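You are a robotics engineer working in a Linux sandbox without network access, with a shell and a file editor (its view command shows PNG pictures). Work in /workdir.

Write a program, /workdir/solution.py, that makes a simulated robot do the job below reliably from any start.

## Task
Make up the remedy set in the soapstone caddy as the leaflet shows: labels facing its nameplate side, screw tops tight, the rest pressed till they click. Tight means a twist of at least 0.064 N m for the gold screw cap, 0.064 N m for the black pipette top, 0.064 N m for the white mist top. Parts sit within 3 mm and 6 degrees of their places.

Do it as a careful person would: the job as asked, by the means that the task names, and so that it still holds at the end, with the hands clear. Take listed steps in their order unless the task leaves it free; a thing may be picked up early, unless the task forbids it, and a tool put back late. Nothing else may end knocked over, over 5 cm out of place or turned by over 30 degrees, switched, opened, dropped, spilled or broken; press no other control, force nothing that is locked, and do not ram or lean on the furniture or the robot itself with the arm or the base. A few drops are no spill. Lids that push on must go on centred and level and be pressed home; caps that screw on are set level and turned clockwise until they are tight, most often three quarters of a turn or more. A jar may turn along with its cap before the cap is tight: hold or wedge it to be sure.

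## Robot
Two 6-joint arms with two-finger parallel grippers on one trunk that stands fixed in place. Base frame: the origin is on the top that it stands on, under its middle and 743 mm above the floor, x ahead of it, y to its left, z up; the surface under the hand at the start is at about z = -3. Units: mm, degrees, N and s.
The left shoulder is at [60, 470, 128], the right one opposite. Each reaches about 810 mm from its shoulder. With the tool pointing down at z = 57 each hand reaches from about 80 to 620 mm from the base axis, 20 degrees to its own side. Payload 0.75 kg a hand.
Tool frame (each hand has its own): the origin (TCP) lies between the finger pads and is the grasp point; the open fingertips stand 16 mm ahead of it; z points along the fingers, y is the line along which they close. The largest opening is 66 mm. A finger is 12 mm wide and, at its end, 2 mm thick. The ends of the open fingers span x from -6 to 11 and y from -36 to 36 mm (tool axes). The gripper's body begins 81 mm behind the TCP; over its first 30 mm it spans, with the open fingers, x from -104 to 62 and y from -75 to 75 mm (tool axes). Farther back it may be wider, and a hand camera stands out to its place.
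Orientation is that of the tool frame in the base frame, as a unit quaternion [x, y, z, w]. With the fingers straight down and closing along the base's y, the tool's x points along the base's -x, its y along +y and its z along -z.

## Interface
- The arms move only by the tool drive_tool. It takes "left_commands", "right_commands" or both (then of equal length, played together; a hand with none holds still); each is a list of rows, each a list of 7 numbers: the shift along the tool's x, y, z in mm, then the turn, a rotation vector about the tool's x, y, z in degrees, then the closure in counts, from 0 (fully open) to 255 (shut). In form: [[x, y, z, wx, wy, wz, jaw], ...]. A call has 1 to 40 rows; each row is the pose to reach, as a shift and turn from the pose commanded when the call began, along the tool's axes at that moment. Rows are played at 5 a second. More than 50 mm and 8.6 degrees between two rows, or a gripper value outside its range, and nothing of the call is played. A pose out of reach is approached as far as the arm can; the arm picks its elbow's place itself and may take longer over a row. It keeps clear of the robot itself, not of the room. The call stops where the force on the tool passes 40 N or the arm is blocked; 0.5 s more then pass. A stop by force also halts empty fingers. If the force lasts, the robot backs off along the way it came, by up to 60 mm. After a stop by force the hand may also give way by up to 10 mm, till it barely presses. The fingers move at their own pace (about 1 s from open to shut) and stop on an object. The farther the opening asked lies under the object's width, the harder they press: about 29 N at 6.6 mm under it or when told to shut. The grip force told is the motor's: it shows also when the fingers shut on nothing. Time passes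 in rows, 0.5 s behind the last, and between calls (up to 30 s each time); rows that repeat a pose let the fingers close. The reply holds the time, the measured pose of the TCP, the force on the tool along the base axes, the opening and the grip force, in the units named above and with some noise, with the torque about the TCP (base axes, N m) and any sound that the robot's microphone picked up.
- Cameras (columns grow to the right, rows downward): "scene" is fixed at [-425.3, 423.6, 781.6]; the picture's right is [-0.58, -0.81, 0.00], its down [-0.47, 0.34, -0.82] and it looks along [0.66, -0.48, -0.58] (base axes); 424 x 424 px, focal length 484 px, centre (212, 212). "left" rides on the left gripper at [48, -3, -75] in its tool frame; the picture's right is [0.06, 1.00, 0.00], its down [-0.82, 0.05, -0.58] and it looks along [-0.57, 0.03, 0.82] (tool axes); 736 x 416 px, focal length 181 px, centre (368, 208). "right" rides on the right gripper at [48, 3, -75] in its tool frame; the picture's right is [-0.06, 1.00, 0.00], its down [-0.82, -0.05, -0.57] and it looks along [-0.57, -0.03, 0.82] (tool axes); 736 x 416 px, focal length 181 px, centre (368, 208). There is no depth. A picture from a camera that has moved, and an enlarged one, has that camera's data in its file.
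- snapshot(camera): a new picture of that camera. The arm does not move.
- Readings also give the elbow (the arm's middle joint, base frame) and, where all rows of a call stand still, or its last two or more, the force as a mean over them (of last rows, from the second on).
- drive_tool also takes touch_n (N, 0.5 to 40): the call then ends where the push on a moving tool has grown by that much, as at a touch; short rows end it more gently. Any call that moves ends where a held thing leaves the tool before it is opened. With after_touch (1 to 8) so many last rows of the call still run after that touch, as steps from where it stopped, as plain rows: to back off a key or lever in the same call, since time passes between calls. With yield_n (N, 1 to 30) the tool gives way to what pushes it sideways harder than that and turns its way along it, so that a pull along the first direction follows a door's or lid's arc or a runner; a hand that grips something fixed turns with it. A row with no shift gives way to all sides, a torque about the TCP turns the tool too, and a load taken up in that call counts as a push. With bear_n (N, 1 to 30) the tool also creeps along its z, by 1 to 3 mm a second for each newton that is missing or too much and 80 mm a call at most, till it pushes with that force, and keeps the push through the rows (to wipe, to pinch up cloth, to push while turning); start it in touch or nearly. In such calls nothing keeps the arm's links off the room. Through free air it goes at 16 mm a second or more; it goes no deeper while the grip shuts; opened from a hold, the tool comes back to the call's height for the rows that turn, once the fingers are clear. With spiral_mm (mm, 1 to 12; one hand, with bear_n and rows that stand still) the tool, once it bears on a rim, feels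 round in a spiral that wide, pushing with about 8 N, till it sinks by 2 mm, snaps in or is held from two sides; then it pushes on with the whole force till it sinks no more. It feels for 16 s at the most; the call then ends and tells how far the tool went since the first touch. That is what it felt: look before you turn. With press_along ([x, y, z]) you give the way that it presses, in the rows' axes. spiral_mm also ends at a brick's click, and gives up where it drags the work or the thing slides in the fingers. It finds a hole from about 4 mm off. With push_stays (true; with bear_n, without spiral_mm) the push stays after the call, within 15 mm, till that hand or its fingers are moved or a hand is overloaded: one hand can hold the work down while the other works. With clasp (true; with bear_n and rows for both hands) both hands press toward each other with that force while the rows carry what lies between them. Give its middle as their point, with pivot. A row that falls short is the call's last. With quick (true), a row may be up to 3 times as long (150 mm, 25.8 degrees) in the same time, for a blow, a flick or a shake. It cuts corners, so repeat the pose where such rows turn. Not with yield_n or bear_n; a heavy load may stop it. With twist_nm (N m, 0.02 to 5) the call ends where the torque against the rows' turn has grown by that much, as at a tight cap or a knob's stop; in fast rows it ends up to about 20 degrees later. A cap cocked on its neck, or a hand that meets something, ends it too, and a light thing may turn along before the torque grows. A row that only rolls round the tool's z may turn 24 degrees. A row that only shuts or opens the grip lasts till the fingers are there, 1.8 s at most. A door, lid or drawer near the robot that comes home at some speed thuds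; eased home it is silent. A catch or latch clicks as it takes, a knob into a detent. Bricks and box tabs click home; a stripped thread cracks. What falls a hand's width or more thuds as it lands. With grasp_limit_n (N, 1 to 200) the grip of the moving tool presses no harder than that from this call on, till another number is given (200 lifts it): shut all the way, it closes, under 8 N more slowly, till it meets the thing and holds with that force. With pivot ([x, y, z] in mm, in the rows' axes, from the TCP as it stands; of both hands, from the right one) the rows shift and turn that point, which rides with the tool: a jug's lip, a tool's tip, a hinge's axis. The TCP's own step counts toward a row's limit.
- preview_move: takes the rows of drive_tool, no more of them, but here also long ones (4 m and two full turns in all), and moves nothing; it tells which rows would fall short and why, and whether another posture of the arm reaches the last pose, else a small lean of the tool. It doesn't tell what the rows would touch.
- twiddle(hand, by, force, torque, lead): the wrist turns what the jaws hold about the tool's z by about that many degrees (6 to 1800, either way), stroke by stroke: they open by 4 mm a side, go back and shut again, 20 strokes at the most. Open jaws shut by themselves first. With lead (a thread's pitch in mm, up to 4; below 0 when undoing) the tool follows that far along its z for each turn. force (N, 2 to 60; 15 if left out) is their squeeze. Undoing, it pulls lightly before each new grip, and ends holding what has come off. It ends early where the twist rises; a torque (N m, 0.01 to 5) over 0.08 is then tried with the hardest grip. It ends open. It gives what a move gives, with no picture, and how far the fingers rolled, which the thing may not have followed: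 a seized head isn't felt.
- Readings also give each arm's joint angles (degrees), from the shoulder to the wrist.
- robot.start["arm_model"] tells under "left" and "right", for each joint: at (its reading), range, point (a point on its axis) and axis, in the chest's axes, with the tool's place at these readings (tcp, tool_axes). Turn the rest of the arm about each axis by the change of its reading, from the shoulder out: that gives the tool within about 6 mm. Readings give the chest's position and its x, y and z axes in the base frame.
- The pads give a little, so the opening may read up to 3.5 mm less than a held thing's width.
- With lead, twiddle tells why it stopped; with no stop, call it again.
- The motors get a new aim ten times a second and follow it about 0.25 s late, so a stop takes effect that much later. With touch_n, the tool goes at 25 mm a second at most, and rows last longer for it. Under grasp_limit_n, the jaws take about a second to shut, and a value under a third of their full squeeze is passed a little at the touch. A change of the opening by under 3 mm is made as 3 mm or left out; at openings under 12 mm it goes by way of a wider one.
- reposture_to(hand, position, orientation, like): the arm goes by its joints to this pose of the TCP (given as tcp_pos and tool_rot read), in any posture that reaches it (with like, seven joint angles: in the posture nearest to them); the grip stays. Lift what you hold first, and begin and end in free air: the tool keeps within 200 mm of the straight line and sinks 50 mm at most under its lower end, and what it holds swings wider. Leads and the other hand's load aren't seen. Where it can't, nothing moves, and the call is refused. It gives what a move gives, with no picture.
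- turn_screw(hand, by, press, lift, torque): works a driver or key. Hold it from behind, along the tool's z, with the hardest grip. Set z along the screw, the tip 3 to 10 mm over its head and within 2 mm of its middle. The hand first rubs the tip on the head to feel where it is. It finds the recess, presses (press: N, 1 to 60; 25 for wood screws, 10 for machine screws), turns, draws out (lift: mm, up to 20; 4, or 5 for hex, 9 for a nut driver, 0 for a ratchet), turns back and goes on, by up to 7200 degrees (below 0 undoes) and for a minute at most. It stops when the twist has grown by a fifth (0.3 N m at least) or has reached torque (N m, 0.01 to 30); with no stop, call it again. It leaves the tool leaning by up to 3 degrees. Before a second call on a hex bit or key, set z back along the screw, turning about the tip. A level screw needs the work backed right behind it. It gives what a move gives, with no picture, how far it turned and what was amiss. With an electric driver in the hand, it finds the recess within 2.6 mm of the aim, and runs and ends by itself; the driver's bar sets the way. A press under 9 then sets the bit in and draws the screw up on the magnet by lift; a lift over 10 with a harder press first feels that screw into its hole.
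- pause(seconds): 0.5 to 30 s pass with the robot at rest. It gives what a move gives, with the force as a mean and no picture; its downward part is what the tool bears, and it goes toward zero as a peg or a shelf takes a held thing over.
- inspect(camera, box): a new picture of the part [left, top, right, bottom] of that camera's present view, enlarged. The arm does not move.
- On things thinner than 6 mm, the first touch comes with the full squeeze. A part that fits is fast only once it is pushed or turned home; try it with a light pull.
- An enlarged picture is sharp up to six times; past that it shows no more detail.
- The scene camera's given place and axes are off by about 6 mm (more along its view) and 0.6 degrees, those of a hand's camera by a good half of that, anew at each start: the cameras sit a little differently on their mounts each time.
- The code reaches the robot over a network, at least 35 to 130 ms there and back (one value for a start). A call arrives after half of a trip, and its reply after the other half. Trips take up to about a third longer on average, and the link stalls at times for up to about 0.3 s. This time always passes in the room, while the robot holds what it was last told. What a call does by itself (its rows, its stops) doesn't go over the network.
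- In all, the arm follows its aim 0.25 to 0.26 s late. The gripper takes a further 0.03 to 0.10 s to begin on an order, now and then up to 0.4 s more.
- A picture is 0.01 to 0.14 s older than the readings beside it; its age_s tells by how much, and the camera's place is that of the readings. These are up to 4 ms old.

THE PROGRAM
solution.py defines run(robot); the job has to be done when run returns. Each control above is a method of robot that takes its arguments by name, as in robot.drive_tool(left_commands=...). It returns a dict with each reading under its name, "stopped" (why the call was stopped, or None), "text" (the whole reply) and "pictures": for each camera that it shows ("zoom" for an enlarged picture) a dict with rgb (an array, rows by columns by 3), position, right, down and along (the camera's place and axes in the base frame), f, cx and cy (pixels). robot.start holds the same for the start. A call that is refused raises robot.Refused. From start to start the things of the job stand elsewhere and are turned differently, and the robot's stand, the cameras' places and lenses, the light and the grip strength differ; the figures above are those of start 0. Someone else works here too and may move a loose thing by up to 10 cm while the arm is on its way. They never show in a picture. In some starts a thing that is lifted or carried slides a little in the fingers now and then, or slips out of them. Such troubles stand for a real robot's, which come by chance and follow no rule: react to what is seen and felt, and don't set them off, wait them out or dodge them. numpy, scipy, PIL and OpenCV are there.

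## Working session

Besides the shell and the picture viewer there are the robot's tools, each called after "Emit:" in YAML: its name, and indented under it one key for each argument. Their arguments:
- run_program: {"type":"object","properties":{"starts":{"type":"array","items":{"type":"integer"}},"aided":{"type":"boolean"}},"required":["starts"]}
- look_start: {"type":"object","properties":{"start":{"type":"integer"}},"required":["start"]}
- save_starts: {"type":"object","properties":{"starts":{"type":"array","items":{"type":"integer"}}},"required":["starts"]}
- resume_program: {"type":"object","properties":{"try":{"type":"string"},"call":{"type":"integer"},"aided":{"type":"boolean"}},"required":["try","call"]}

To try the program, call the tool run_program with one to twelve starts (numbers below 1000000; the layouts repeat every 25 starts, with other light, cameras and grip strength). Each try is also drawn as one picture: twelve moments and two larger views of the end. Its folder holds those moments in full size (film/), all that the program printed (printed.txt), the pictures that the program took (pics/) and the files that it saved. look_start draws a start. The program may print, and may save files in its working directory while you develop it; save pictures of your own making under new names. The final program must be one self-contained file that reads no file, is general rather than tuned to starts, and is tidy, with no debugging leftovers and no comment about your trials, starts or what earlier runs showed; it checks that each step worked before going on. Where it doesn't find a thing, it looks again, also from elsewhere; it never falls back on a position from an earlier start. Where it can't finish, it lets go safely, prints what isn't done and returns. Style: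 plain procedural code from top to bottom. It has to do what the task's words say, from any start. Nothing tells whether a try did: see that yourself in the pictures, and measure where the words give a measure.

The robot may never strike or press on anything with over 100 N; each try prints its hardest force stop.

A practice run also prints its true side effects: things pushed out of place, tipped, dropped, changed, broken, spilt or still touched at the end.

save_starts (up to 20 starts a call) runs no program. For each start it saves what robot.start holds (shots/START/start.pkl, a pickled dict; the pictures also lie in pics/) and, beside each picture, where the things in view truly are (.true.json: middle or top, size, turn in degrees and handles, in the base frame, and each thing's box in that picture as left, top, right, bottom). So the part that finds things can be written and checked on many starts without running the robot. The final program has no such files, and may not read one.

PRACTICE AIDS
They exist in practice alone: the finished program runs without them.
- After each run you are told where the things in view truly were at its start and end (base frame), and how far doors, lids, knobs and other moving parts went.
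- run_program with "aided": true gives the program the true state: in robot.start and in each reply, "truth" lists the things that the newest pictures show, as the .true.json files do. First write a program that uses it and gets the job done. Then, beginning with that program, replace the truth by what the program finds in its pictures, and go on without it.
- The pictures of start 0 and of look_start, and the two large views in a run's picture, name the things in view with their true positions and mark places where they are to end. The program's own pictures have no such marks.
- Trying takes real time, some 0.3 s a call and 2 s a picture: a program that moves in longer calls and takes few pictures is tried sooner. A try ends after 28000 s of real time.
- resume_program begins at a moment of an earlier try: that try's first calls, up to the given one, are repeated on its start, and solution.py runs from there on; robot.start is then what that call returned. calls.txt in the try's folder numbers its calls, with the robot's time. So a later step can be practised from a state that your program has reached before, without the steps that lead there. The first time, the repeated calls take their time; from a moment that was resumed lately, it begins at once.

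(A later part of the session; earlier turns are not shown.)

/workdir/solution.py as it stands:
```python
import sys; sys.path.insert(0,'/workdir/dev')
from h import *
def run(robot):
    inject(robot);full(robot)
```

```bash
cd /workdir/dev; sed -n 520,1040p core.py
```

```text
    for before, spin in zip(rows[:, 3:], rows[1:, 3:]):
        spin -= 360 * unit(spin) * (norm(spin - 360 * unit(spin) - before) < norm(spin - before))
    return {hand + "_commands": [[*row, arms[hand]["jaw"]] for row in rows.tolist()]}


def barred(hand, commands):
    """Asks the robot at which of these joint commands it would stop to keep clear of itself. Gives their indices."""
    text = state["robot"].preview_move(**rows_for(hand, commands))["text"]
    rows = re.search(r"fall short: row ([\d, ]+).*would meet", text)
    return [int(row) - 1 for row in re.findall(r"\d+", rows[1])] if rows else []


def allowed(hand, tool, heights):
    """Whether the robot lets the tool be at these heights over a pose."""
    goals = joints_for(hand, raised(tool, heights))
    lead = np.linspace(arms[hand]["command"], goals[0], 6)[1:] - [0, 15, 0, 0, 0, 0]
    return max(barred(hand, np.vstack([lead, goals])), default=0) < len(lead)


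def command(hand, commands):
    """Plays joint commands as rows. Gives why they were cut short, or None."""
    arm = arms[hand]
    for first in range(0, len(commands), 40):
        batch = np.array(commands[first:first + 40])
        reply = take_readings(state["robot"].drive_tool(**rows_for(hand, batch)))
        trouble = reply["stopped"] or next((text for key, text in reply.items() if "out of reach" in key), None)
        arm["command"] = arm["joints"] if trouble else batch[-1]
        if trouble:
            arm["astray"] = True
            return trouble
    return None


def between(hand, start, end, stride):
    """Joint readings along the straight way from start to end, a stride (mm) or 7.5 degrees apart at most."""
    tools = links(hand, np.linspace(start, end, 9))[5]
    steps = 8 * difference(tools[1:], tools[:-1])
    count = max(norm(steps[:, :3]).max() / stride, norm(steps[:, 3:]).max() / 7.5, abs(end - start).max() / 12)
    return np.linspace(start, end, int(count) + 2)[1:]


def commands_through(hand, waypoints, stride):
    """Commands that lead the joints through waypoints, allowing for sag and friction, and the leg that each belongs to."""
    commands, legs = [arms[hand]["command"]], []
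    for leg, (start, end) in enumerate(zip([arms[hand]["joints"], *waypoints], waypoints)):
        way = np.sign(end - start) * (abs(end - start) > .03)
        commands.extend(between(hand, commands[-1], start - lag(hand, start, way), 45))
        path = between(hand, start, end, stride)
        commands.extend(path - lag(hand, path, way))
        legs += [leg] * (len(commands) - 1 - len(legs))
    return np.array(commands[1:]), legs


def follow(hand, waypoints, stride=32, free=True):
    """Drives through waypoints. A move that ends free of touch teaches how the joints lag."""
    arm, commands = arms[hand], commands_through(hand, waypoints, stride)[0]
    start, end = [arm["joints"], *waypoints][-2:]
    trouble = command(hand, [*commands, commands[-1], commands[-1]])
    if trouble:
        raise RuntimeError(trouble)
    if free and abs(arm["joints"] - end).max() < 1.5:
        way = np.sign(end - start)
        learn_lag(hand, way * ((arm["joints"] - start) * way > .5))


def glide(hand, tool, stride=15, free=True):
    """Moves the tool along a straight line."""
    way = difference(tool, tool_now(hand))
    waypoints = joints_for(hand, nudged(tool_now(hand), np.linspace(0, way, int(norm(way[:3]) / 35) + 2)[1:]))
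    follow(hand, np.clip(waypoints, JOINT_LOW - 4, JOINT_HIGH + 2), stride, free)


def settle(hand, tool, point, tolerance):
    """Brings a point of the tool to its place. The wrist makes the last corrections while the arm stands."""
    for attempt in range(14):
        joints = arms[hand]["joints"]
        error = apply(tool, point) - apply(tool_now(hand), point)
        if norm(error[:2]) < tolerance and abs(error[2]) < 1.3:
            return
        if attempt > 1 and norm(error) > 7:
            raise RuntimeError("something is in the " + hand + " hand's way")
        motion = (apply(tool_pose(hand, joints + np.eye(6)[3:5]), point) - apply(tool_now(hand), point)).T
        step = np.linalg.lstsq(motion[:2], error[:2], rcond=None)[0]
        if abs(step).max() < 1 and abs(error[2] - motion[2] @ step) < 1.3:
            follow(hand, [joints + step @ np.eye(6)[3:5]])
        else:
            follow(hand, [joints_for(hand, tool)], 6)


def jaw_for(width):
    return int(np.clip(255 * (1 - width / 66), 0, 255))


def set_jaw(hand, width):
    """Opens or shuts the fingers while the arm rests."""
    arm = arms[hand]
    arm["jaw"] = jaw_for(width)
    command(hand, [arm["joints"] - lag(hand, arm["joints"], 0)] * 6)


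# ---------------------------------------------------------------- keeping clear

# Balls (x, y, z, radius) in the tool frame that cover a finger, counted outward from its pad, and the rest of the hand.
FINGER_BALLS = np.array([(0, 1.5, 13.5, 2.5), (5.5, 1.5, 13.5, 2.5), (-2, 3.5, 7, 4), (7, 3.5, 7, 4), (-4, 6, -1, 6), (8, 6, -1, 6),
                         (-7, 9, -11, 9), (9, 9, -11, 9), (-10, 13, -23, 12), (10, 13, -23, 12), (-14, 17, -39, 16),
                         (12, 17, -39, 16), (-9, 17, -58, 17), (9, 17, -58, 17)])
BODY_BALLS = np.array([(x, y, -83, 20) for x in (-11, 11) for y in range(-63, 64, 25)] + [
    (50, 0, -79, 16), (32, 0, -83, 10), (-12, 0, -112, 34), (-58, 0, -122, 18), (-85, -8, -118, 22), (-85, 8, -118, 22),
    (-104, -8, -110, 23), (-104, 8, -110, 23), (0, 0, -150, 40), (0, 0, -200, 38)])


def arm_balls(hand, joints, width):
    """Centres and radii of balls that cover the arm and what it holds."""
    frames = links(hand, joints + joint_error(hand, joints))
    finger = FINGER_BALLS + [0, width / 2, 0, 0]
    balls = [finger, finger * [1, -1, 1, 1], BODY_BALLS]
    for name, place in arms[hand]["holds"].items():
        balls += [[*apply(place, height * Z), BOUNDS[name][1, 0]] for height in np.linspace(*BOUNDS[name][:, 2], 7)[1:-1]]
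    balls = np.vstack(balls)
    centres = [apply(frames[5], balls[:, :3]), apply(frames[2], np.outer([0, 60, 120, 180, 240], Z)),
               apply(frames[1], np.outer([180, 240, 300], Z))]
    return np.concatenate(centres, -2), np.r_[balls[:, 3], [34] * 5, [28] * 3]


def shell(centres, radii):
    around = unit(np.delete(np.indices((3, 3, 3)).reshape(3, -1).T - 1., 13, 0))
    return (centres[:, None] + np.multiply.outer(radii, around)).reshape(-1, 3)


def robot_points(margin):
    """The trunk, the arms' feet, and the towel rail that runs behind the right shoulder."""
    foot = mesh(*solid(np.add([(102, 0), (102, 22), (60, 26), (55, 128)], margin)), 6).reshape(-1, 3)
    trunk = mesh(*solid([(56, 0), (56, 60), (38, 70), (30, 120)]), 6).reshape(-1, 3)
    pole = shell(np.linspace([-8, 0, 104], [-160, 22, 590], 30), np.full(30, 24))
    rail = np.mgrid[-200:61:10, -575:-574, 330:441:10].reshape(3, -1).T
    return np.vstack([trunk, pole, rail] + [foot + shoulder * [1, 1, 0] for shoulder in SHOULDER.values()])


def obstacles(hand, without=(), parked=False, margin=0):
    """Points of all that this arm has to keep off, the stand under the leaflet included."""
    other = HANDS[hand == HANDS[0]]
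    clouds = [robot_points(margin), state["cloth"], shell(*arm_balls(other, park_joints(other) if parked else arms[other]["joints"], 66))]
    clouds += [apply(frame, CLOUDS[name]) for name, frame in things.items() if name not in without]
    clouds += [apply(things["leaflet"], EDGES["leaflet"][0][::2]) * [1, 1, share] for share in np.arange(0, 1, .08)]
    return cKDTree(np.vstack(clouds), balanced_tree=False, compact_nodes=False)


def clearance(hand, joints, width, tree):
    """Free room round the arm (up to 25 mm) and under it."""
    centres, radii = arm_balls(hand, joints, width)
    room = np.minimum(apply(inverse(things["wall"]), centres)[..., 1] - radii, 25)
    for group in (radii < 12, (radii >= 12) & (radii < 24), radii >= 24):
        distance = tree.query(centres[..., group, :], distance_upper_bound=radii[group].max() + 25)[0]
        room[..., group] = np.minimum(room[..., group], distance - radii[group])
    return room.min(-1), (centres[..., 2] - radii).min(-1) - state["table"]


def route_to(hand, goal):
    """Waypoints of the shortest way to these joint readings that leaves room, or None where there is no such way."""
    arm, tree = arms[hand], obstacles(hand, margin=22)
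    if arm["astray"]:
        arm["astray"] = False
        reposture(hand, arm["joints"] - lag(hand, arm["joints"], 0))
    ends = np.array([arm["joints"], goal])
    detours = [joints_for(hand, raised(tool_pose(hand, ends), height)) for height in (35, 75, 130)]
    detours += [ends + change for change in ([0, -10, 0, 0, 0, 0], [0, -22, 0, 0, 0, 0], [0, -30, 25, 0, 0, 0], [0, 0, -22, 0, 0, 0])]
    detours += [np.where([0, 1, 1, 1, 1, 0], [0, -12, 85, 0, 95, 0], ends)]
    nodes = np.array([*ends, *[node for node in np.vstack(detours) if joint_room(node) > 0]])
    cost = norm((nodes[:, None] - nodes) * [1, 1, 1, .5, .5, .4]) + 5
    least = {}
    while True:
        before, route = dijkstra(cost, indices=0, return_predecessors=True)[1], [1]
        while route[0]:
            route.insert(0, before[route[0]])
        unchecked = [leg for leg in zip(route, route[1:]) if leg not in least]
        if not unchecked:
            commands, legs = commands_through(hand, nodes[route[1:]], 40)
            skip = len(commands) // 41 + 1
            refused = barred(hand, commands[::skip][:40])
            if not refused or cost[route[:-1], route[1:]].max() > 1e8:
                break
            cost[route[legs[skip * refused[0]]], route[legs[skip * refused[0]] + 1]] = 1e9
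        for leg in unchecked:
            room = np.minimum(*clearance(hand, between(hand, *nodes[list(leg)], 10), arm["width"], tree))
            least[leg] = room.min()
            cost[leg] += np.sum(np.maximum(22 - room, 0) ** 3) / 100
    if refused or min(least[leg] for leg in zip(route, route[1:])) < min(0, np.min(clearance(hand, ends, arm["width"], tree))) - 1:
        return None
    return nodes[route[1:]]


def travel(hand, goal):
    route = route_to(hand, goal)
    if route is None:
        raise RuntimeError("no clear way for the " + hand + " arm")
    follow(hand, route)


def park_joints(hand):
    return joints_for(hand, pose(rot(180 * Y), [260, np.sign(SHOULDER[hand][1]) * 440, 260]))


def park(hand):
    if abs(arms[hand]["joints"] - park_joints(hand)).max() > 8:
        travel(hand, park_joints(hand))


def move_to(hand, joints):
    park(HANDS[hand == HANDS[0]])
    travel(hand, joints)


# ---------------------------------------------------------------- looking

# Tool poses (x, y, z, forward lean) from which the right hand overlooks its half; the left hand mirrors them.
OVERLOOKS = ((250, -450, 250, -8), (370, -470, 260, 0), (440, -420, 280, 18), (410, -200, 280, 18),
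             (300, -210, 270, 10), (230, -260, 250, -16), (150, -100, 260, 0), (280, -50, 260, 10))


def snap(hand, points=None):
    """An enlarged picture round these points, or of the part of the view that the fingers leave open."""
    arm, full = arms[hand], np.array([736, 416])
    low, high = np.array([150, 0]), np.array([586, 200])
    if points is not None:
        camera = {"camera": tool_now(hand) @ camera_mount(hand), "focal": arm["focal"], "centre": full / 2}
        pixels = np.clip(project(camera, points), 0, full)
        low, high = pixels.min(0) - 12, pixels.max(0) + 12
    size = full * np.clip(((high - low) / full).max(), .17, 1)
    corner = np.clip((low + high - size) / 2, 0, full - size)
    reply = state["robot"].inspect(camera=hand, box=[int(value) for value in (*corner, *(corner + size))])
    return make_view(hand, arm["joints"], arm["width"], reply["pictures"]["zoom"])


def vantages(point, distance, azimuth, slant, roll):
    """Tool poses from which the camera has the point in the open part of its view."""
    sight = shift(point) @ turn(Z, azimuth) @ turn(Y, slant) @ shift(distance * Z) @ turn(Y, 180) @ turn(Z, roll)
    return sight @ turn(Y, 6) @ shift([-48, 0, 75])


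def go_look(hand, point, distance, direction, roll=None):
    """Brings the camera as near as it can to looking at the point from this direction."""
    azimuth, slant, rolls = np.mgrid[0:360:20, 8:60:12, 0:360:30].reshape(3, -1)
    joints, tree = joints_for(hand, vantages(point, distance, azimuth, slant, rolls)), obstacles(hand, parked=True, margin=22)
    rays = (turn(Z, azimuth) @ turn(Y, slant))[:, :3, 2]
    miss = np.degrees(np.arccos(np.clip(rays @ unit(direction), -1, 1)))
    miss += 50 * (tree.query(point + np.multiply.outer([50, 65, 80, 110], rays), distance_upper_bound=12)[0] < 12).any(0)
    miss += .04 * norm(joints - arms[hand]["joints"]) if roll is None else .2 * abs(joints[:, 5] - roll)
    miss += np.maximum(40 - joints[:, 2], 0)
    joints = joints[np.argsort(miss)]
    joints = joints[joint_room(joints) > 2]
    park(HANDS[hand == HANDS[0]])
    for first in range(0, len(joints), 40):
        clear = np.minimum(*clearance(hand, joints[first:first + 40], arms[hand]["width"], tree)) > 18
        for choice in joints[first:first + 40][clear]:
            route = route_to(hand, choice) if allowed(hand, tool_pose(hand, choice), (20, -5)) else None
            if route is not None:
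                follow(hand, route)
                return True
    return False


def overlook(hand):
    views, side = [], 1 if hand == "right" else -1
    for x, y, z, lean in OVERLOOKS:
        move_to(hand, joints_for(hand, shift([x, side * y, z]) @ turn(Y, 180 - lean) @ turn(Z, 45 * scatter())))
        views.append(snap(hand))
    return views


# ---------------------------------------------------------------- finding things

# Colours against the table's, as logarithms of red over green, green over blue and brightness: middle and spread.
COLOURS = {"table": ((0, 0, 0), (.05, .06, .45)), "wood": ((.07, .15, -.3), (.09, .14, .4)),
           "stone": ((-.23, -.23, .15), (.08, .1, .3)), "white": ((-.17, -.19, .55), (.09, .11, .25)),
           "black": ((-.2, -.33, -.95), (.12, .16, .45)), "gold": ((.2, 1.05, -.2), (.28, .42, .7)),
           "orange": ((.23, 1.2, 0), (.13, .5, .45)), "balm": ((-.1, .35, .45), (.07, .16, .25)),
           "red": ((1.05, -.22, -.5), (.4, .25, .7)), "green": ((-1.15, .38, -.8), (.45, .25, .7)),
           "blue": ((-.63, -1.2, -.6), (.25, .35, .8)), "yellow": ((0, .45, -.2), (.08, .13, .6)),
           "purple": ((.04, -.6, -.1), (.1, .17, .5))}
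# Per part: its telling colour, how far along its axis that lies, and the leans at which it can come to rest.
LOOKS = {**{name: (name.split()[0], 33, (0, 20, 50, 75, 90)) for name in BOTTLES},
         "dust cap": ("red", 13, (0, 90)), "lid": ("orange", 6, (0, 14, 35, 60)), "tin": ("balm", 18, (0, 30, 60, 90)),
         "gold cap": ("gold", 17, (0, 90)), "pipette": ("black", 8, (88, 106)), "mist top": ("white", 20, (0, 88, 106)),
         "roller": ("white", 11, (0, 90))}
LEVEL = (20, 20, 1, .3, .3, 10)


def tints(view, points):
    """Colours at these points against that of the table round the camera's aim."""
    def logs(rgb):
        return np.log(np.concatenate([rgb, rgb.mean(-1, keepdims=True)], -1) + 6) @ [[1, 0, 0], [-1, 1, 0], [0, -1, 0], [0, 0, 1]]

    table = np.median(logs(view["rgb"][::9, ::9][view["open"][::9, ::9] > 0]), 0)
    return logs(sample(view["rgb"], project(view, points))) - table


def likeness(tint, colour):
    own, table, wood = (np.exp(-.5 * norm((tint - COLOURS[key][0]) / COLOURS[key][1]) ** 2) for key in (colour, "table", "wood"))
    return own / (own + table + wood + .03)


def unclaimed(view, points, names):
    """Which points show in a view outside the fingers and outside those of these things that are known already."""
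    mask = view["open"].copy()
    for name in things.keys() & names:
        cloud = apply(things[name], EDGES[name][0])
        cloud = cloud[apply(inverse(view["camera"]), cloud)[:, 2] > 20]
        if len(cloud):
            cv2.fillConvexPoly(mask, cv2.convexHull(np.int32(project(view, cloud))), 0)
    return sample(mask, project(view, points)) > .99


def open_ground(grid, colour):
    """Which places lie in reach, and neither under the leaflet nor under the robot. Black is not sought on the feet's dark plates."""
    from_foot, from_leaflet = abs(abs(grid[..., :2]) - SHOULDER["left"][:2]), apply(inverse(things["leaflet"]), grid)
    off_robot = (norm(grid[..., :2]) > 65) & (from_foot.max(-1) > 119 if colour == "black" else norm(from_foot) > 105)
    return off_robot & (norm(from_foot) < 655) & ((abs(from_leaflet[..., 0]) > 222) | (from_leaflet[..., 2] > -10))


def colour_spots(colour, views, height):
    """The places on the table where this colour stands out most. It counts less on known things, save the flat lid."""
    grid = np.mgrid[10:680:2.5, -640:520:2.5, 0:1].transpose(1, 2, 3, 0)[:, :, 0] + (state["table"] + height) * Z
    total, weight = 0, .3
    for view in views:
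        trust = unclaimed(view, grid, ["leaflet"]) * unit(view["camera"][:3, 3] - grid)[..., 2] ** 4
        fresh = .3 + .7 * unclaimed(view, grid, {"caddy", *LOOKS} - {"lid"})
        total, weight = total + trust * fresh * likeness(tints(view, grid), colour), weight + trust
    share = total / weight * open_ground(grid, colour)
    share = cv2.GaussianBlur(share, (0, 0), 2.5) - .8 * cv2.GaussianBlur(share, (0, 0), 14)
    peaks = (share == cv2.dilate(share, np.ones((17, 17)))) & (share > .02)
    off_cloth = cKDTree(state["cloth"][:, :2]).query(grid[peaks][:, :2])[0] > 35
    return grid[peaks][np.argsort(-share[peaks] * (.2 + off_cloth))[:12]]


def resting(name, point, floor, lean, yaw):
    frame = turn(Z, yaw) @ turn(Y, lean) @ shift(-LOOKS[name][1] * Z)
    return shift([*point[:2], floor - lowest(name, frame)]) @ frame


def best_views(views, point, count):
    seeing = [view for view in views if unhidden(view, point + 15 * np.r_[np.eye(3), -np.eye(3)], {}).all()]
    return sorted(seeing, key=lambda view: norm(view["camera"][:3, 3] - point))[:count]


def neighbours(name, frame):
    return {other: place for other, place in things.items()
            if other not in (name, "wall", "leaflet", "board") and norm(place[:3, 3] - frame[:3, 3]) < 190}


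def match(name, point, views, reach, cell):
    """The pose of a part that best fits the views round this point, and its score."""
    guesses = [resting(name, point, state["table"] + floor, lean, yaw) for floor in (0, 8, 18, 28) for lean in LOOKS[name][2]
               for yaw in range(0, 360 if lean else 90 if name in BOTTLES else 1, 15)]
    guesses = sweep(name, guesses, views, reach, cell)[:6]
    if SEATS[name][0] in fitted and norm(seat(name)[:2, 3] - point[:2]) < 10:
        guesses.append(raised(seat(name), 3))
    return best_fit(fit(name, guess, views, [5] * 3 + [10] * 3, (1.6, .8, .5), neighbours(name, guess)) for guess in guesses)


def doubt(name, frame, views):
    """What speaks against a part being there: the lack of its colour, and room that other things fill."""
    band = apply(frame, CLOUDS[name][abs(CLOUDS[name][:, 2] - LOOKS[name][1]) < 8])
    colour = np.mean([likeness(tints(view, band), LOOKS[name][0]) for view in views])
    overlap = sum(inside(other, apply(inverse(place), band)).mean() for other, place in neighbours(name, frame).items())
    return max(.35 - 1.5 * colour, 0) + .5 * overlap


def likely_spots(name, views):
    """Places at which to seek a part, each with its rank among those of its kind."""
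    if name == "mist top":
        yield 0, apply(things["holder"], [0, 42, 80])
    for height in (30, 14) if name in (*BOTTLES, "tin") else (14, 32):
        yield from enumerate(colour_spots(LOOKS[name][0], views, height))
    for corner in ((105, 105, 10), (105, -105, 10)):
        yield 2, SHOULDER["right"] * [1, 1, 0] + corner
    if SEATS[name][0] in fitted:
        yield 2, seat(name)[:3, 3]


def find_part(name, views):
    """Notes where a part lies, if these views show it."""
    things.pop(name, None)
    best = (None, .25)
    for tried, (rank, point) in enumerate(likely_spots(name, views)):
        if best[1] > max(.5 - .02 * tried, .36):
            break
        seeing = best_views(views, point, 3)
        if seeing:
            frame, score = match(name, point, seeing, 30, 1.3)
            best = best_fit([best, (frame, score - doubt(name, frame, seeing) - min(.02 * rank, .12) + .1 * scatter())])
    if best[0] is not None:
        things[name] = best[0]


def find_flat(name, views, centre, reach, yaws, lean=0):
    """Finds one of the large things anywhere round this centre. Gives its pose and score."""
    guesses = [standing(*centre, state["table"], yaw) @ turn(X, lean) for yaw in yaws]
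    return best_fit(fit(name, guess, views, LEVEL, (4, 2, 1)) for guess in sweep(name, guesses, views, reach, 3.5)[:3])


def find_leaflet(views):
    """Its printed lines look like its sides, so it is tried all along each straight line on the table that may be its foot."""
    feet = [foot for x in (400, 450, 500, 550) for foot in
            sweep("wall", [standing(x, -60, state["table"], yaw) for yaw in range(-115, -64)], views, 50, 2.5)[:4:3]]
    guesses = [foot @ shift(x * X) @ turn(X, 60) for foot in feet for x in range(-200, 201, 20)]
    fits = sorted((fit("leaflet", guess, views, LEVEL, (6, 3)) for guess in guesses), key=lambda result: -result[1])
    return best_fit(fit("leaflet", frame, views, LEVEL, (4, 2, 1)) for frame, _, _ in fits[:8])[0]


def find_cloth(views):
    """Points of the room that the yellow and the purple cloth may fill."""
    grid = np.mgrid[200:700:10, 100:620:10, 10:81:10].reshape(3, -1, 8).transpose(1, 2, 0) + state["table"] * Z
    seen, hits = 0, 0
    for view in views:
        shown, tint = unclaimed(view, grid, ["leaflet"]), tints(view, grid)
        seen, hits = seen + shown, hits + shown * (likeness(tint, "yellow") + likeness(tint, "purple") > .5)
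    share = uniform_filter(np.float32((hits >= 2) & (hits > .7 * seen)).reshape(50, 52, 8), 3, mode="nearest")
    points = grid[:, :-1][share.reshape(-1, 8)[:, :-1] > .85]
    return points[(abs(apply(inverse(things["board"]), points)[:, :2]) > [115, 85]).any(1)]


# ---------------------------------------------------------------- getting to know the room

# Views of the caddy for calibrating: side from which it is seen (0 is the shoulder's), slant and the wrist's roll.
CALIBRATION_VIEWS = ((0, 10, 150), (60, 45, 120), (0, 50, 30), (-60, 45, 40), (-60, 35, -100), (0, 15, -150), (60, 40, -50), (0, 10, 0))


def calibrate():
    """Measures both arms' errors against the caddy."""
    sightings, caddy = [], None
    for hand in HANDS:
        move_to(hand, joints_for(hand, standing(270, np.sign(SHOULDER[hand][1]) * 50 - 20, 260, 0) @ turn(Y, 168)))
        for side, slant, roll in ((None, 0, 0), *CALIBRATION_VIEWS):
            if side is None:
                view = snap(hand)
                guess = find_flat("caddy", [view], (330, -70), 180, range(-135, -44, 3))[0]
            else:
                direction = (turn(Z, heading(SHOULDER[hand] - caddy[:3, 3]) + side) @ turn(Y, slant))[:3, 2]
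                if not go_look(hand, apply(caddy, 28 * Z), 250 + slant, direction, roll):
                    continue
                view = snap(hand, apply(caddy, 1.2 * EDGES["caddy"][0]))
                guess = sweep("caddy", caddy @ turn(Z, np.arange(-8, 9, 2)), [view], 60, 2.5)[0]
            frame, score, stiffness = fit("caddy", guess, [view], [30] * 3 + [5] * 3, (5, 3, 2, 1.2, .6, .3, .3))
            caddy = guess if caddy is None else caddy
            if score > .42:
                sightings.append(sighting(view, frame, stiffness))
                caddy, misfit = solve_arm_errors(sightings, caddy)
    things["caddy"], state["table"] = caddy, caddy[2, 3]
    if len(sightings) < 12 or np.percentile(misfit, 80) > 14:
        raise RuntimeError("the views of the caddy do not agree")


def survey():
    """Overlooks the whole table and notes where the large things stand. Gives the views."""
    views = overlook("left") + overlook("right")
    left, right = views[:len(OVERLOOKS)], views[len(OVERLOOKS):]
    things["wall"] = find_flat("wall", right[:3], (410, -665), 60, np.arange(-8, 8.1, 1))[0]
    things["leaflet"] = find_leaflet(left[2:5] + right[2:5])
    things["board"] = find_flat("board", left, (330, 210), 130, range(-120, -59, 3))[0]
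    things["holder"] = find_flat("holder", right, (330, -350), 130, range(-120, -59, 3))[0]
    state["cloth"] = find_cloth(left)
    return views


def find_parts():
    views = survey()
    for name in LOOKS:
        find_part(name, views)


def get_ready():
    """Folds both arms to their resting places. Till they are measured, the wall and the leaflet count as standing very near."""
    things.update(wall=shift([400, -600, 0]), leaflet=standing(390, -60, 0, -90) @ turn(X, 60))
    for hand in sorted(HANDS, key=lambda hand: -tool_now(hand)[2, 3]):
        arms[hand]["focal"] = state["robot"].start["pictures"][hand]["f"]
        reposture(hand, park_joints(hand))


# ---------------------------------------------------------------- looking closely

SURE = .45  # share of a part's outline that leaves no doubt that it is there


def middle_of(name):
    return apply(things[name], LOOKS[name][1] * Z)


def around(name, frame, margin):
    return (apply(frame, EDGES[name][0][::7])[:, None] + margin * np.r_[np.eye(3), -np.eye(3)]).reshape(-1, 3)


def nearest_hand(point):
    return min(HANDS, key=lambda hand: norm(SHOULDER[hand] - point))


def lightness(name, frame, views, normal, patches, channel):
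    """How much lighter one patch of a face is than another, in the view that faces it best; nan where none shows it."""
    best, patches = (.3, np.nan), apply(frame, patches)
    for view in views:
        facing = unit(view["camera"][:3, 3] - patches[0, 0]) @ frame[:3, :3] @ normal
        if facing > best[0] and unhidden(view, np.vstack(patches), neighbours(name, frame)).mean() > .85:
            light, dark = np.median(channel(sample(view["rgb"], project(view, patches)), -1), -1) + 5
            best = facing, np.log(light / dark)
    return best[1]


def orient(name, views):
    """Tells a bottle's label side and a plain cap's open end. Gives False while the views leave that open."""
    if name in BOTTLES:
        frames, face = things[name] @ turn(Z, np.arange(4) * 90), np.mgrid[-8:9:2, -15.2:-15, 0:1.01:.1].reshape(3, -1).T
        signs = np.array([lightness(name, frame, views, -Y, [face * [1, 1, 12] + 34 * Z, face * [1, 1, .5] + 49.3 * Z], np.min)
                          for frame in frames])
    elif name in ("gold cap", "dust cap", "lid"):
        (bore, _), (radius, _, height) = SHAPES[name][0][0][0], BOUNDS[name][1]
        frames, ring = things[name] @ [np.eye(4), shift(height * Z) @ turn(Y, 180)], turn(Z, np.arange(36) * 10)[:, :3, 0]
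        signs = np.array([lightness(name, frame, views, -Z, [ring * (bore + radius) / 2, ring * (bore - 2)], np.max) for frame in frames])
    else:
        return True
    things[name] = frames[np.nan_to_num(signs, nan=.55).argmax()]
    return np.isnan(signs).sum() < 2 or (signs > .8).any()
```

```bash
cd /workdir/dev; sed -n 1040,1561p core.py
```

```text
def refine(name, views):
    """Fits a part to the views, letting each camera give a little. Gives its score."""
    others = neighbours(name, things[name])
    for scales in ((2.4, 1.2, .8), (.8, .4), (.4, .3)):
        things[name], score, _ = fit(name, things[name], views, [4] * 3 + [6] * 3, scales, others)
        for view in views:
            seen = fit(name, things[name], [view], [.7] * 3 + [.1] * 3, scales[-2:], others)[0]
            view["camera"] = things[name] @ inverse(seen) @ view["camera"]
    return score


def close_views(name, azimuths, margin=22):
    """Pictures of a part from these sides."""
    hand, views = nearest_hand(middle_of(name)), []
    for azimuth in azimuths:
        if go_look(hand, middle_of(name), 185, (turn(Z, azimuth) @ turn(Y, 44))[:3, 2]):
            views.append(snap(hand, around(name, things[name], margin)))
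    return views


def study(name):
    """Measures a part from opposite corners. Gives the share of its outline that was found there."""
    frame, views, score = things[name], [], 0
    across = heading(SHOULDER[nearest_hand(middle_of(name))] - middle_of(name)) + 90
    corner = across + (heading(frame[:3, 2 if tilt(frame) > 30 else 0]) - across) % 90 - 45 + 30 * scatter()
    for azimuths in ((corner, corner + 180), (corner + 90, corner + 270)):
        views += close_views(name, azimuths)
        if views:
            things[name] = best_fit([fit(name, frame, views, [5] * 3 + [10] * 3, (2.4, 1.6, .8, .5), neighbours(name, frame)),
                                     match(name, middle_of(name), views, 14, .8)])[0]
            score = refine(name, views)
            if score < .25 or orient(name, views) and score > SURE:
                break
    return score


def views_round(point):
    hand = nearest_hand(point)
    return [snap(hand) for azimuth in (180, 60, 300) if go_look(hand, point, 320, (turn(Z, azimuth) @ turn(Y, 20))[:3, 2])]


def locate(name):
    """Looks for a part where it was last seen, then round that place, then all over the table."""
    point, best = middle_of(name) if name in things else None, (.33, None)
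    for search in ("here", "round", "everywhere") if name in things else ("everywhere",):
        if search != "here":
            find_part(name, views_round(point) if search == "round" else survey())
        if name in things:
            best = max(best, (study(name), things.pop(name)), key=lambda item: item[0])
        if best[0] > SURE:
            break
    if best[1] is None:
        raise RuntimeError("the " + name + " is not to be seen")
    things[name] = best[1]


# ---------------------------------------------------------------- choosing grips

# Per part: height of the grip on its axis, its width there, and how far ahead of the TCP it is held.
GRIPS = {**{name: (42, 30, 6) for name in BOTTLES}, "tin": (17, 49.6, 10), "roller": (12.5, 15.2, 12.5), "gold cap": (20, 24.2, 9),
         "pipette": (9, 26, 10), "mist top": (10, 29, 9), "dust cap": (15, 25, 8), "lid": (7, 57, 11.5)}
SPINS, LEANS = np.arange(0, 360, 15), np.arange(-135, 136, 5)
FINGERTIP = np.array([3, 0, 16])


def opening(hand, name, tool):
    """How wide to open round a part: amply, where there is room for that."""
    tree, widths = obstacles(hand, [name], parked=True), np.minimum(GRIPS[name][1] + np.array([14, 11, 8, 6]), 66)
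    return max(widths, key=lambda width: min(clearance(hand, joints_for(hand, tool), width, tree)[0], 2))


def grip_poses(name):
    """Tool poses in the part's frame, by spin about its axis and lean from it. A lying bottle or upturned cap may also be held lower."""
    height, _, ahead = GRIPS[name]
    poses = turn(Z, SPINS)[:, None] @ turn(Y, 180 + LEANS) @ shift([-2.5, 0, -ahead])
    shares = (1, .76) if tilt(things[name]) > (45 if name in BOTTLES else 135) else (1,)
    return np.hstack([shift(share * height * Z) @ poses for share in shares])


def rise(name):
    """How far a part is lifted straight up to come clear."""
    return 45 - .6 * BOUNDS[name][0, 2]


def awkwardness(hand, tools, name, tree, shut=False):
    """A price for coming down on a part in each of these tool poses: for leaning, tight joints and tight room."""
    joints = joints_for(hand, shift(np.outer([0, .2, .4, .65, 1], rise(name) * Z))[:, None, None] @ tools)
    slack, lean = joint_room(joints).min(0), 180 - tilt(tools)
    cost = .15 * lean + .006 * lean ** 2 + 200 * tools[..., 2, 1] ** 2 + 40 / (abs(slack) + 1)
    cost += 2 * np.maximum(40 - joints[..., 2].min(0), 0)
    cost[(slack < 1) | (np.ptp(joints, axis=0).max(-1) > 40) | (lean > 68) | (abs(tools[..., 2, 1]) > .6)] = np.inf
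    possible = np.isfinite(cost)
    if possible.any():
        room, floor = np.min(clearance(hand, joints[:, possible], 0 if shut else GRIPS[name][1] + 6, tree), 1)
        cost[possible] += np.where((room > (1 if shut else -2)) & (floor > 0), 120 / (abs(room + 2) + .5), np.inf)
    return cost


def free_spots(name):
    """Places on the bare table with room round them, best those that both arms reach."""
    grid = np.mgrid[110:460:15, -330:331:15, 0:1].reshape(3, -1).T + state["table"] * Z
    points = obstacles("right", [name]).data
    room = cKDTree(points[points[:, 2] < 110, :2]).query(grid[:, :2])[0]
    room = np.minimum(room, norm(abs(grid[:, :2]) - SHOULDER["left"][:2]) - 200)
    worth = np.minimum(room, 70) - .15 * np.maximum(norm(abs(grid) - SHOULDER["right"]) - 540, 0)
    spots = []
    for k in np.argsort(-worth):
        if len(spots) < 3 and room[k] > 42 and all(norm(grid[k] - spot) > 60 for spot in spots):
            spots.append(grid[k])
    return spots


def prices(name, frame, trees):
    return np.array([awkwardness(hand, frame @ grip_poses(name), name, tree) for hand, tree in zip(HANDS, trees)])


def cheapest(name, taking, leaving, may_turn):
    """Price, turn of the goal, hand, spin and lean (as indices) of the best way to take a part and leave it."""
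    unfit = np.where((SPINS % 90 > 0) & (name in BOTTLES), np.inf, 0)[:, None]
    costs = np.array([unfit + taking + np.roll(leaving, -k, 1) for k in range(len(SPINS) if may_turn else 1)])
    return costs.min(), *np.unravel_index(costs.argmin(), costs.shape)


def stopovers(name):
    """Poses on the bare table in which a part can be left for a new grip."""
    start = things[name]
    yaws = range(0, 360, 45) if tilt(start) > 135 else range(90, 271, 45) if tilt(start) > 45 else ()
    for spot in free_spots(name):
        if name not in ("roller", "pipette", "mist top"):
            yield shift(spot)
        for yaw in yaws:
            laid = turn(Z, yaw) @ turn(Y, 90 - tilt(start)) @ turn(Z, -heading(start[:3, 2])) @ pose(start[:3, :3])
            yield shift(spot + BOUNDS[name][1, 0] * Z) @ laid @ shift(-BOUNDS[name].mean(0))


def plan_move(name):
    """The hand, grip and goal that bring a part to its seat, or to a pose from which that is easier; None where no grip has room."""
    if name not in BOTTLES:
        things[name] = standing(*things[name][:3, 3], heading(things[name][:3, 2])) @ turn(Y, tilt(things[name]))
    trees = [obstacles(hand, [name], parked=True) for hand in HANDS]
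    taking, seating = prices(name, things[name], trees), prices(name, seat(name), trees)
    taking += 25 * scatter(*taking.shape)
    stops = [(stop, prices(name, stop, trees)) for stop in stopovers(name)]
    while True:
        options = [(*cheapest(name, taking, seating, name not in BOTTLES), seat(name), True)]
        for stop, there in stops:
            price, *choice = cheapest(name, taking, there, tilt(stop) < 45 or tilt(things[name]) > 135)
            onward = cheapest(name, np.roll(there, -choice[0], 1), seating, name not in BOTTLES)[0]
            options.append((price + min(onward, 400) + 10, *choice, stop, False))
        price, yaw, arm, spin, lean, goal, direct = min(options, key=lambda option: option[0])
        if price == np.inf:
            return None
        hand, grip = HANDS[arm], grip_poses(name)[spin, lean]
        if allowed(hand, things[name] @ grip, (rise(name) + 8, rise(name) / 2, -4)):
            return hand, grip, goal @ turn(Z, SPINS[yaw]), direct
        taking[arm, spin, lean] = np.inf


def ways_out(name, trees):
    """Shifts of a part along the table, first those that rub least on other things and end where it can be gripped."""
    ways = np.vstack(np.multiply.outer([30, 60, 90], turn(Z, SPINS)[:, :3, 0]))
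    swept = apply(things[name], CLOUDS[name][::9]) + np.linspace(0, ways, 10)[1:, :, None]
    gaps = trees[0].query(swept, distance_upper_bound=50)[0]
    crowding = np.mean(np.exp(-gaps / 4), 2).max(0) + .2 * np.mean(np.exp(-gaps[-1] / 20), 1)
    crowding *= 1 + .3 * scatter(len(ways))
    return ways[sorted(np.argsort(crowding)[:16],
                       key=lambda k: 3000 * crowding[k] + min(prices(name, shift(ways[k]) @ things[name], trees).min(), 200))]


def plan_shove(name):
    """The hand, its pose and its stroke that bring a part into the open: from behind it where there is room, else from its top."""
    trees, with_part = ([obstacles(hand, without, parked=True) for hand in HANDS] for without in ([name], []))
    cloud = apply(things[name], CLOUDS[name])
    middle, low, high = cloud.mean(0), cloud[:, 2].min(), cloud[:, 2].max()
    leans = np.hstack([turn(Z, SPINS[::2])[:, None] @ turn(Y, np.arange(135, 226, 15)) @ turn(X, cant) for cant in (-20, 0, 20)])
    options = []
    for rank, way in enumerate(ways_out(name, trees)):
        behind = [*middle[:2], min(low + 9, high - 6)] + unit(way) * (((cloud - middle) @ unit(way)).min() - 12)
        for start, stroke, at_start, extra in ((behind, way + 9 * unit(way), with_part, 0),
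                                               ([*middle[:2], high - 4], 30 * unit(way), trees, 250)):
            tools = shift(start) @ leans @ shift(-FINGERTIP)
            for hand, first, later in zip(HANDS, at_start, trees):
                cost = sum(awkwardness(hand, shift(stroke * k / 4) @ tools, name, later if k else first, True) for k in range(5))
                options.append((cost.min() + 8 * rank + extra + 100 * scatter(), hand, np.vstack(tools)[cost.argmin()], stroke))
    for price, hand, tool, stroke in sorted(options, key=lambda option: option[0]):
        if price < np.inf and allowed(hand, tool, (rise(name) + 8, -4)):
            return hand, inverse(things[name]) @ tool, stroke
    raise RuntimeError("there is no room to reach the " + name)


# ---------------------------------------------------------------- taking and placing

def check_hold(hand, name):
    if not -4.5 < arms[hand]["width"] - GRIPS[name][1] < 3:
        raise RuntimeError("the " + name + " is not rightly between the fingers")


def approach(hand, name, grip, width, tolerance):
    """Comes over a part, checks its place and goes down to this pose on it."""
    arms[hand]["jaw"] = jaw_for(width)
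    move_to(hand, joints_for(hand, raised(things[name] @ grip, rise(name))))
    view = snap(hand, around(name, things[name], 10))
    frame, score, _ = fit(name, things[name], [view], [1.5, 1.5, .3, .3, .3, 1], others=neighbours(name, things[name]))
    if score < .25:
        raise RuntimeError("the " + name + " is no longer where it was")
    things[name] = frame
    for height in (27, 10):
        glide(hand, raised(frame @ grip, height))
        if difference(tool_now(hand), frame @ grip)[2] > height + 7:
            raise RuntimeError("something is in the " + hand + " hand's way")
    settle(hand, frame @ grip, 12 * Z, tolerance)


def grasp(hand, name, grip):
    approach(hand, name, grip, opening(hand, name, things[name] @ grip), .8)
    set_jaw(hand, 0)
    place = inverse(tool_now(hand)) @ things.pop(name)
    arms[hand]["holds"] = {name: shift(-apply(place, GRIPS[name][0] * Z) * Y) @ place}
    arms[hand]["origin"] = tool_now(hand)
    check_hold(hand, name)


def shove(name):
    """Slides a part out of a tight place with the shut fingertips."""
    hand, grip, stroke = plan_shove(name)
    approach(hand, name, inverse(things[name]) @ raised(things[name] @ grip, 5), 0, .8)
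    tool = things[name] @ grip
    lower(hand, tool)
    for step in np.linspace(0, stroke, int(norm(stroke) / 12) + 1)[1:]:
        glide(hand, shift(step) @ tool, 3, free=False)
        if norm(difference(tool_now(hand), shift(step) @ tool)[:2]) > 8:
            break
    things[name] = shift(.8 * step) @ things[name]
    glide(hand, shift(rise(name) * Z - 5 * unit(stroke)) @ tool_now(hand))


def sighted_hold(hand, name):
    """How the camera sees the part lie in the fingers, and the share of its outline found there."""
    place, pinch = arms[hand]["holds"][name], GRIPS[name][2] * Z
    view = snap(hand, around(name, tool_now(hand) @ place, 8))
    view["camera"] = camera_mount(hand)
    stayed = fit(name, place, [view], [.3, .3, .3, .3, .6, .3], (.8, .5, .3, .2))[:2]
    slides = np.mgrid[-6:7:6, 0:19:6, -45:46:15].reshape(3, -1).T if stayed[1] < .43 else [(0, 0, 0)]
    guesses = [shift(pinch + x * X + z * Z) @ turn(Y, swing) @ shift(-pinch) @ place for x, z, swing in slides]
    slid = best_fit(fit(name, guess, [view], [3, .5, 3, 1, 6, 1], (2.4, 1.2, .6, .3, .2)) for guess in guesses)
    return slid if slid[1] > stayed[1] + .06 else stayed


def measure_hold(hand, name, goal):
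    """Notes how the part lies in the fingers now, and checks that it can still be left at its goal."""
    check_hold(hand, name)
    arm, (place, score) = arms[hand], sighted_hold(hand, name)
    sunk = lowest(name, arm["origin"] @ arm["holds"].pop(name)) - lowest(name, arm["origin"] @ place)
    joints = joints_for(hand, goal @ inverse(place))
    room = min(*clearance(hand, joints, arm["width"], obstacles(hand)), joint_room(joints))
    arm["holds"][name], arm["origin"] = place, raised(arm["origin"], sunk)
    if score < max(.38 - .03 * state["setbacks"], .2) or room < -3:
        raise RuntimeError("the " + name + " has slid too far in the fingers")
    return place


def release(hand, name):
    things[name] = tool_now(hand) @ arms[hand]["holds"].pop(name)
    set_jaw(hand, opening(hand, name, tool_now(hand)))
    glide(hand, raised(tool_now(hand), rise(name)))


def caddy_group():
    return {name: inverse(things["caddy"]) @ things[name] for name in fitted}


def sight_caddy(hand, tool, point):
    """Moves the hand, turned as this tool is, to where its camera sees the point, and measures the caddy's place anew."""
    camera, ray = apply(tool, CAMERA_MOUNT[hand][:3, 3]), tool[:3, :3] @ [-.12, 0, 1]
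    aside = point - camera - ray * (point[2] - camera[2]) / ray[2]
    joints = joints_for(hand, shift(np.outer([1, .7, .4, 0], aside)) @ tool)
    room = np.minimum(*clearance(hand, joints, arms[hand]["width"], obstacles(hand, parked=True)))
    move_to(hand, joints[np.minimum(np.minimum(room, 4 * joint_room(joints)), 8).argmax()])
    caddy, group, view = things["caddy"], caddy_group(), snap(hand, around("caddy", things["caddy"], 10))
    held = {name: tool_now(hand) @ place for name, place in arms[hand]["holds"].items()}
    frame, score, _ = fit(group, caddy, [view], [3, 3, .5, .1, .1, 1], others=held)
    if score < .33:
        raise RuntimeError("the caddy is no longer where it was")
    things.update({name: frame @ place for name, place in group.items()})
    return frame @ inverse(caddy)


def lower(hand, tool):
    """Goes down gently. Gives how far above the pose the tool has stayed."""
    glide(hand, tool, 4, free=False)
    return tool_now(hand)[2, 3] - tool[2, 3]


def set_down(hand, name, tool):
    """Goes down to this pose in short steps, till the held part stands on something, and lets go."""
    for height in np.arange(min(tool_now(hand)[2, 3] - tool[2, 3], 40) // 5 * 5 - 2, -3, -5):
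        if lower(hand, raised(tool, height)) > 3.5:
            break
    release(hand, name)


def feel_in(hand, tool, point, depth):
    """Lowers a part this deep into an opening. Where it stands on the rim, it is jiggled, and then tried a little to each side."""
    ring = turn(Z, np.arange(0, 360, 45))[:, :3, 0]
    for aim in shift([0 * X, *1.8 * ring[::2], *3 * ring[1::2]]) @ tool:
        glide(hand, raised(aim, 8))
        settle(hand, raised(aim, 3), point, .4)
        for radius in (0, 1.5, 3):
            if radius:
                follow(hand, joints_for(hand, shift(radius * ring) @ raised(aim, -depth)), free=False)
            if lower(hand, raised(aim, -depth)) < 2.5:
                return True
    return False


def put(hand, name, goal, seating):
    """Lifts the held part, brings it to its goal and lets go."""
    entries = SEATS[name][2] if seating else (10,)
    glide(hand, raised(tool_now(hand), rise(name)))
    check_hold(hand, name)
    tool = goal @ inverse(arms[hand]["holds"][name])
    if seating:
        goal = sight_caddy(hand, raised(tool, entries[0] + 25), goal[:3, 3]) @ goal
    move_to(hand, joints_for(hand, raised(tool, entries[0] + 25)))
    if not seating:
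        set_down(hand, name, tool)
        return
    for entry in entries:
        place = measure_hold(hand, name, goal)
        tool, tip = goal @ inverse(place), apply(place, (entry == entries[0]) * BOUNDS[name][0, 2] * Z)
        if not feel_in(hand, raised(tool, entry), tip, 7 if name in BOTTLES else 4.5):
            raise RuntimeError("the " + name + " does not go into its place")
    lower(hand, raised(tool, -2))
    release(hand, name)


# ---------------------------------------------------------------- pressing and screwing

PRESSED = {"roller": 0, "dust cap": 10, "lid": 24}  # how far apart the fingertips press on each
SCREWED = ("gold cap", "pipette", "mist top")


def from_above(name, height, point, roll):
    """The hand and grip that point straight down, with this point of the tool on the part's axis, near this roll of the wrist."""
    tools = shift(apply(things[name], height * Z)) @ turn(Z, SPINS)[:, None] @ turn(Y, 180) @ shift(-point)
    costs = np.array([awkwardness(hand, tools, name, obstacles(hand, [name], parked=True))
                      + .1 * abs(joints_for(hand, tools)[..., 5] - roll) for hand in HANDS])
    if costs.min() == np.inf:
        raise RuntimeError("there is no room over the " + name)
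    arm, spin, _ = np.unravel_index(costs.argmin(), costs.shape)
    return HANDS[arm], inverse(things[name]) @ tools[spin, 0]


def bear(hand, joints, force):
    """Aims the soft joints past these readings so that the tool pushes straight down."""
    frames = links(hand, joints + joint_error(hand, joints))
    torque = torque_of(frames, frames[5][:3, 3], -Z)
    aim = joints - lag(hand, joints, np.tanh(force * torque / .3)) + force * torque / STIFFNESS
    return command(hand, [*between(hand, arms[hand]["command"], aim, 3), aim])


def press(name):
    """Pushes on a part with the fingertips, harder and harder, till it clicks."""
    hand, grip = from_above(name, BOUNDS[name][1, 2] + 2, FINGERTIP, 0)
    approach(hand, name, grip, PRESSED[name], .5)
    lower(hand, raised(things[name] @ grip, -4))
    joints = arms[hand]["joints"]
    for force in range(3, 34, 3):
        if state["clicks"] or bear(hand, joints, force):
            break
    glide(hand, raised(tool_now(hand), rise(name)))


def is_tight(twists):
    """Whether the last twists lie well over the wrist's own friction: at the thread's end, or while the fingers slip."""
    beyond = np.array(twists[-5:]) - np.median(twists)
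    return beyond[-1] > .17 or beyond.min() > .09


def screw(name, twists):
    """Gives a top one clockwise stroke of the wrist, noting the twist after each small step. Tells whether it is tight."""
    hand, grip = from_above(name, GRIPS[name][0], GRIPS[name][2] * Z, -165)
    grasp(hand, name, grip)
    start = tool_now(hand)
    for roll in np.arange(arms[hand]["joints"][5] + 6, JOINT_HIGH[5], 6):
        joints = joints_for(hand, raised(start, tool_now(hand)[2, 3] - start[2, 3]))
        trouble = bear(hand, np.r_[joints[:5], roll], 2)
        twists.append(arms[hand]["twist"])
        if trouble or is_tight(twists):
            break
    release(hand, name)
    return is_tight(twists)


# ---------------------------------------------------------------- the job

def find_caddy():
    """Looks for the caddy round its last place; what is in it goes along."""
    caddy, group = things["caddy"], caddy_group()
    views = views_round(apply(caddy, 28 * Z))
    if views:
        guess, score = find_flat("caddy", views, caddy[:2, 3], 130, heading(caddy[:3, 0]) + np.arange(-45, 46, 3))
        if score > .3:
            frame = fit(group, guess, views, [5, 5, .5, .1, .1, 3])[0]
            things.update({name: frame @ place for name, place in group.items()})


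def height_over_seat(name, sides):
    """Measures a part against the caddy from these sides. Gives its height over its seat, or None where it is not squarely on it."""
    group = caddy_group()
    things[name] = raised(seat(name), 1.5)
    views = close_views(name, heading(things["caddy"][:3, 0]) - np.array(sides), 35)
    scores = [0]
    for view in views:
        seen, score, _ = fit(group, things["caddy"], [view], [2, 2, 2, .2, .2, .3], others={name: things[name]})
        view["camera"] = things["caddy"] @ inverse(seen) @ view["camera"]
        scores.append(score)
    if max(scores) < .33:
        raise RuntimeError("the caddy is no longer where it was")
    things[name], score, _ = fit(name, things[name], views, [4] * 3 + [6] * 3, others=neighbours(name, things[name]))
    orient(name, views)
    error = difference(things[name], seat(name))
    if score > .33 and norm(error[:2]) < 2.7 and tilt(things[name]) < 5 and (name not in BOTTLES or abs(error[5]) < 5):
        return error[2]
    return None


def bring(name):
    """Takes a part to its seat, by way of other places and grips where that is needed."""
    for _ in range(5):
        locate(name)
        plan = plan_move(name)
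        if plan is None:
            shove(name)
            raise RuntimeError("there was no room to grip it, so it has been pushed aside")
        hand, grip, goal, seating = plan
        grasp(hand, name, grip)
        state["clicks"] = 0
        put(hand, name, goal, seating)
        if seating:
            return
    raise RuntimeError("no grip brings the " + name + " to its place")


def let_go():
    """Lifts the hands clear; what one of them still holds goes back to where it was taken."""
    for hand, arm in arms.items():
        for name in list(arm["holds"]):
            set_jaw(hand, 0)
            if arm["width"] < 3:
                things[name] = resting(name, apply(tool_now(hand), arm["holds"].pop(name)[:3, 3]), state["table"], 0, 0)
                continue
            if norm(difference(tool_now(hand), arm["origin"])[:2]) > 8:
                glide(hand, raised(tool_now(hand), rise(name)), free=False)
                move_to(hand, joints_for(hand, raised(arm["origin"], rise(name))))
            set_down(hand, name, arm["origin"])
        if tool_now(hand)[2, 3] < state["table"] + 150:
            glide(hand, raised(tool_now(hand), 50), free=False)


def install(name):
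    """Does one step of the leaflet, starting over where something goes wrong. Tells whether it is done."""
    brought, tight, upset, twists = False, False, False, []
    state.update(setbacks=0, clicks=0)
    for _ in range(18):
        try:
            if upset:
                let_go()
                find_caddy()
                brought, upset = name in things and norm(difference(things[name], seat(name))[:2]) < 25, False
            if not brought:
                bring(name)
                brought, tight, twists = True, False, []
            height = height_over_seat(name, (50, 130))
            if height is None:
                height = height_over_seat(name, (20, 100))
            if height is None or height > 7:
                brought = False
            elif name in PRESSED and not state["clicks"]:
                press(name)
            elif name in SCREWED and not (tight and height < 1.8):
                tight = screw(name, twists)
            elif height > 2.5:
                brought = False
            else:
                return True
        except (RuntimeError, state["robot"].Refused) as trouble:
            print("With the " + name + ":", trouble)
            state["setbacks"] += 1
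            upset = True
    return False


def persist(step):
    """Carries out a step, up to three times where something goes wrong. Tells whether it got through."""
    for _ in range(3):
        try:
            step()
            return True
        except (RuntimeError, state["robot"].Refused) as trouble:
            print("Trying again:", trouble)
    return False


def stand_clear():
    let_go()
    for hand in HANDS:
        park(hand)


def run(robot):
    state["robot"] = robot
    take_readings(robot.start)
    if persist(get_ready) and persist(calibrate) and persist(find_parts):
        for name, (base, _, _) in SEATS.items():
            if base in fitted and (name != "gold cap" or "roller" in fitted) and install(name):
                fitted.append(name)
    persist(stand_clear)
    missing = [name for name in SEATS if name not in fitted]
    print("Not done: " + ", ".join(missing) if missing else "The remedy set is made up.")
```

```bash
cd /workdir; cp dev/core.py solution.py; cp dev/core.py /tmp/sol_045.py; cp -r src /tmp/src_045; cat dev/sum.sh
```

```text
#!/bin/bash
# summary of a run's logs
for d in /workdir/runs/$1_start*; do echo "== $(basename $d) $(grep -c 'FINAL.*True' $d/log.txt)/10 $(grep INSTALLED $d/log.txt | tail -1 | sed 's/.*cpu/cpu/') plans $(grep -c ' plan ' $d/log.txt)"; grep -h "PRINT [WT]\|CRASH\|CAL False\|SEAT.*None \[\|reply" $d/log.txt | grep -v "'heard': 'snap'" | cut -c1-150 | awk '{k=$0; sub(/^[0-9]+/,"",k); if(c[k]++<2) print}' | head -${2:-8}; done
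```

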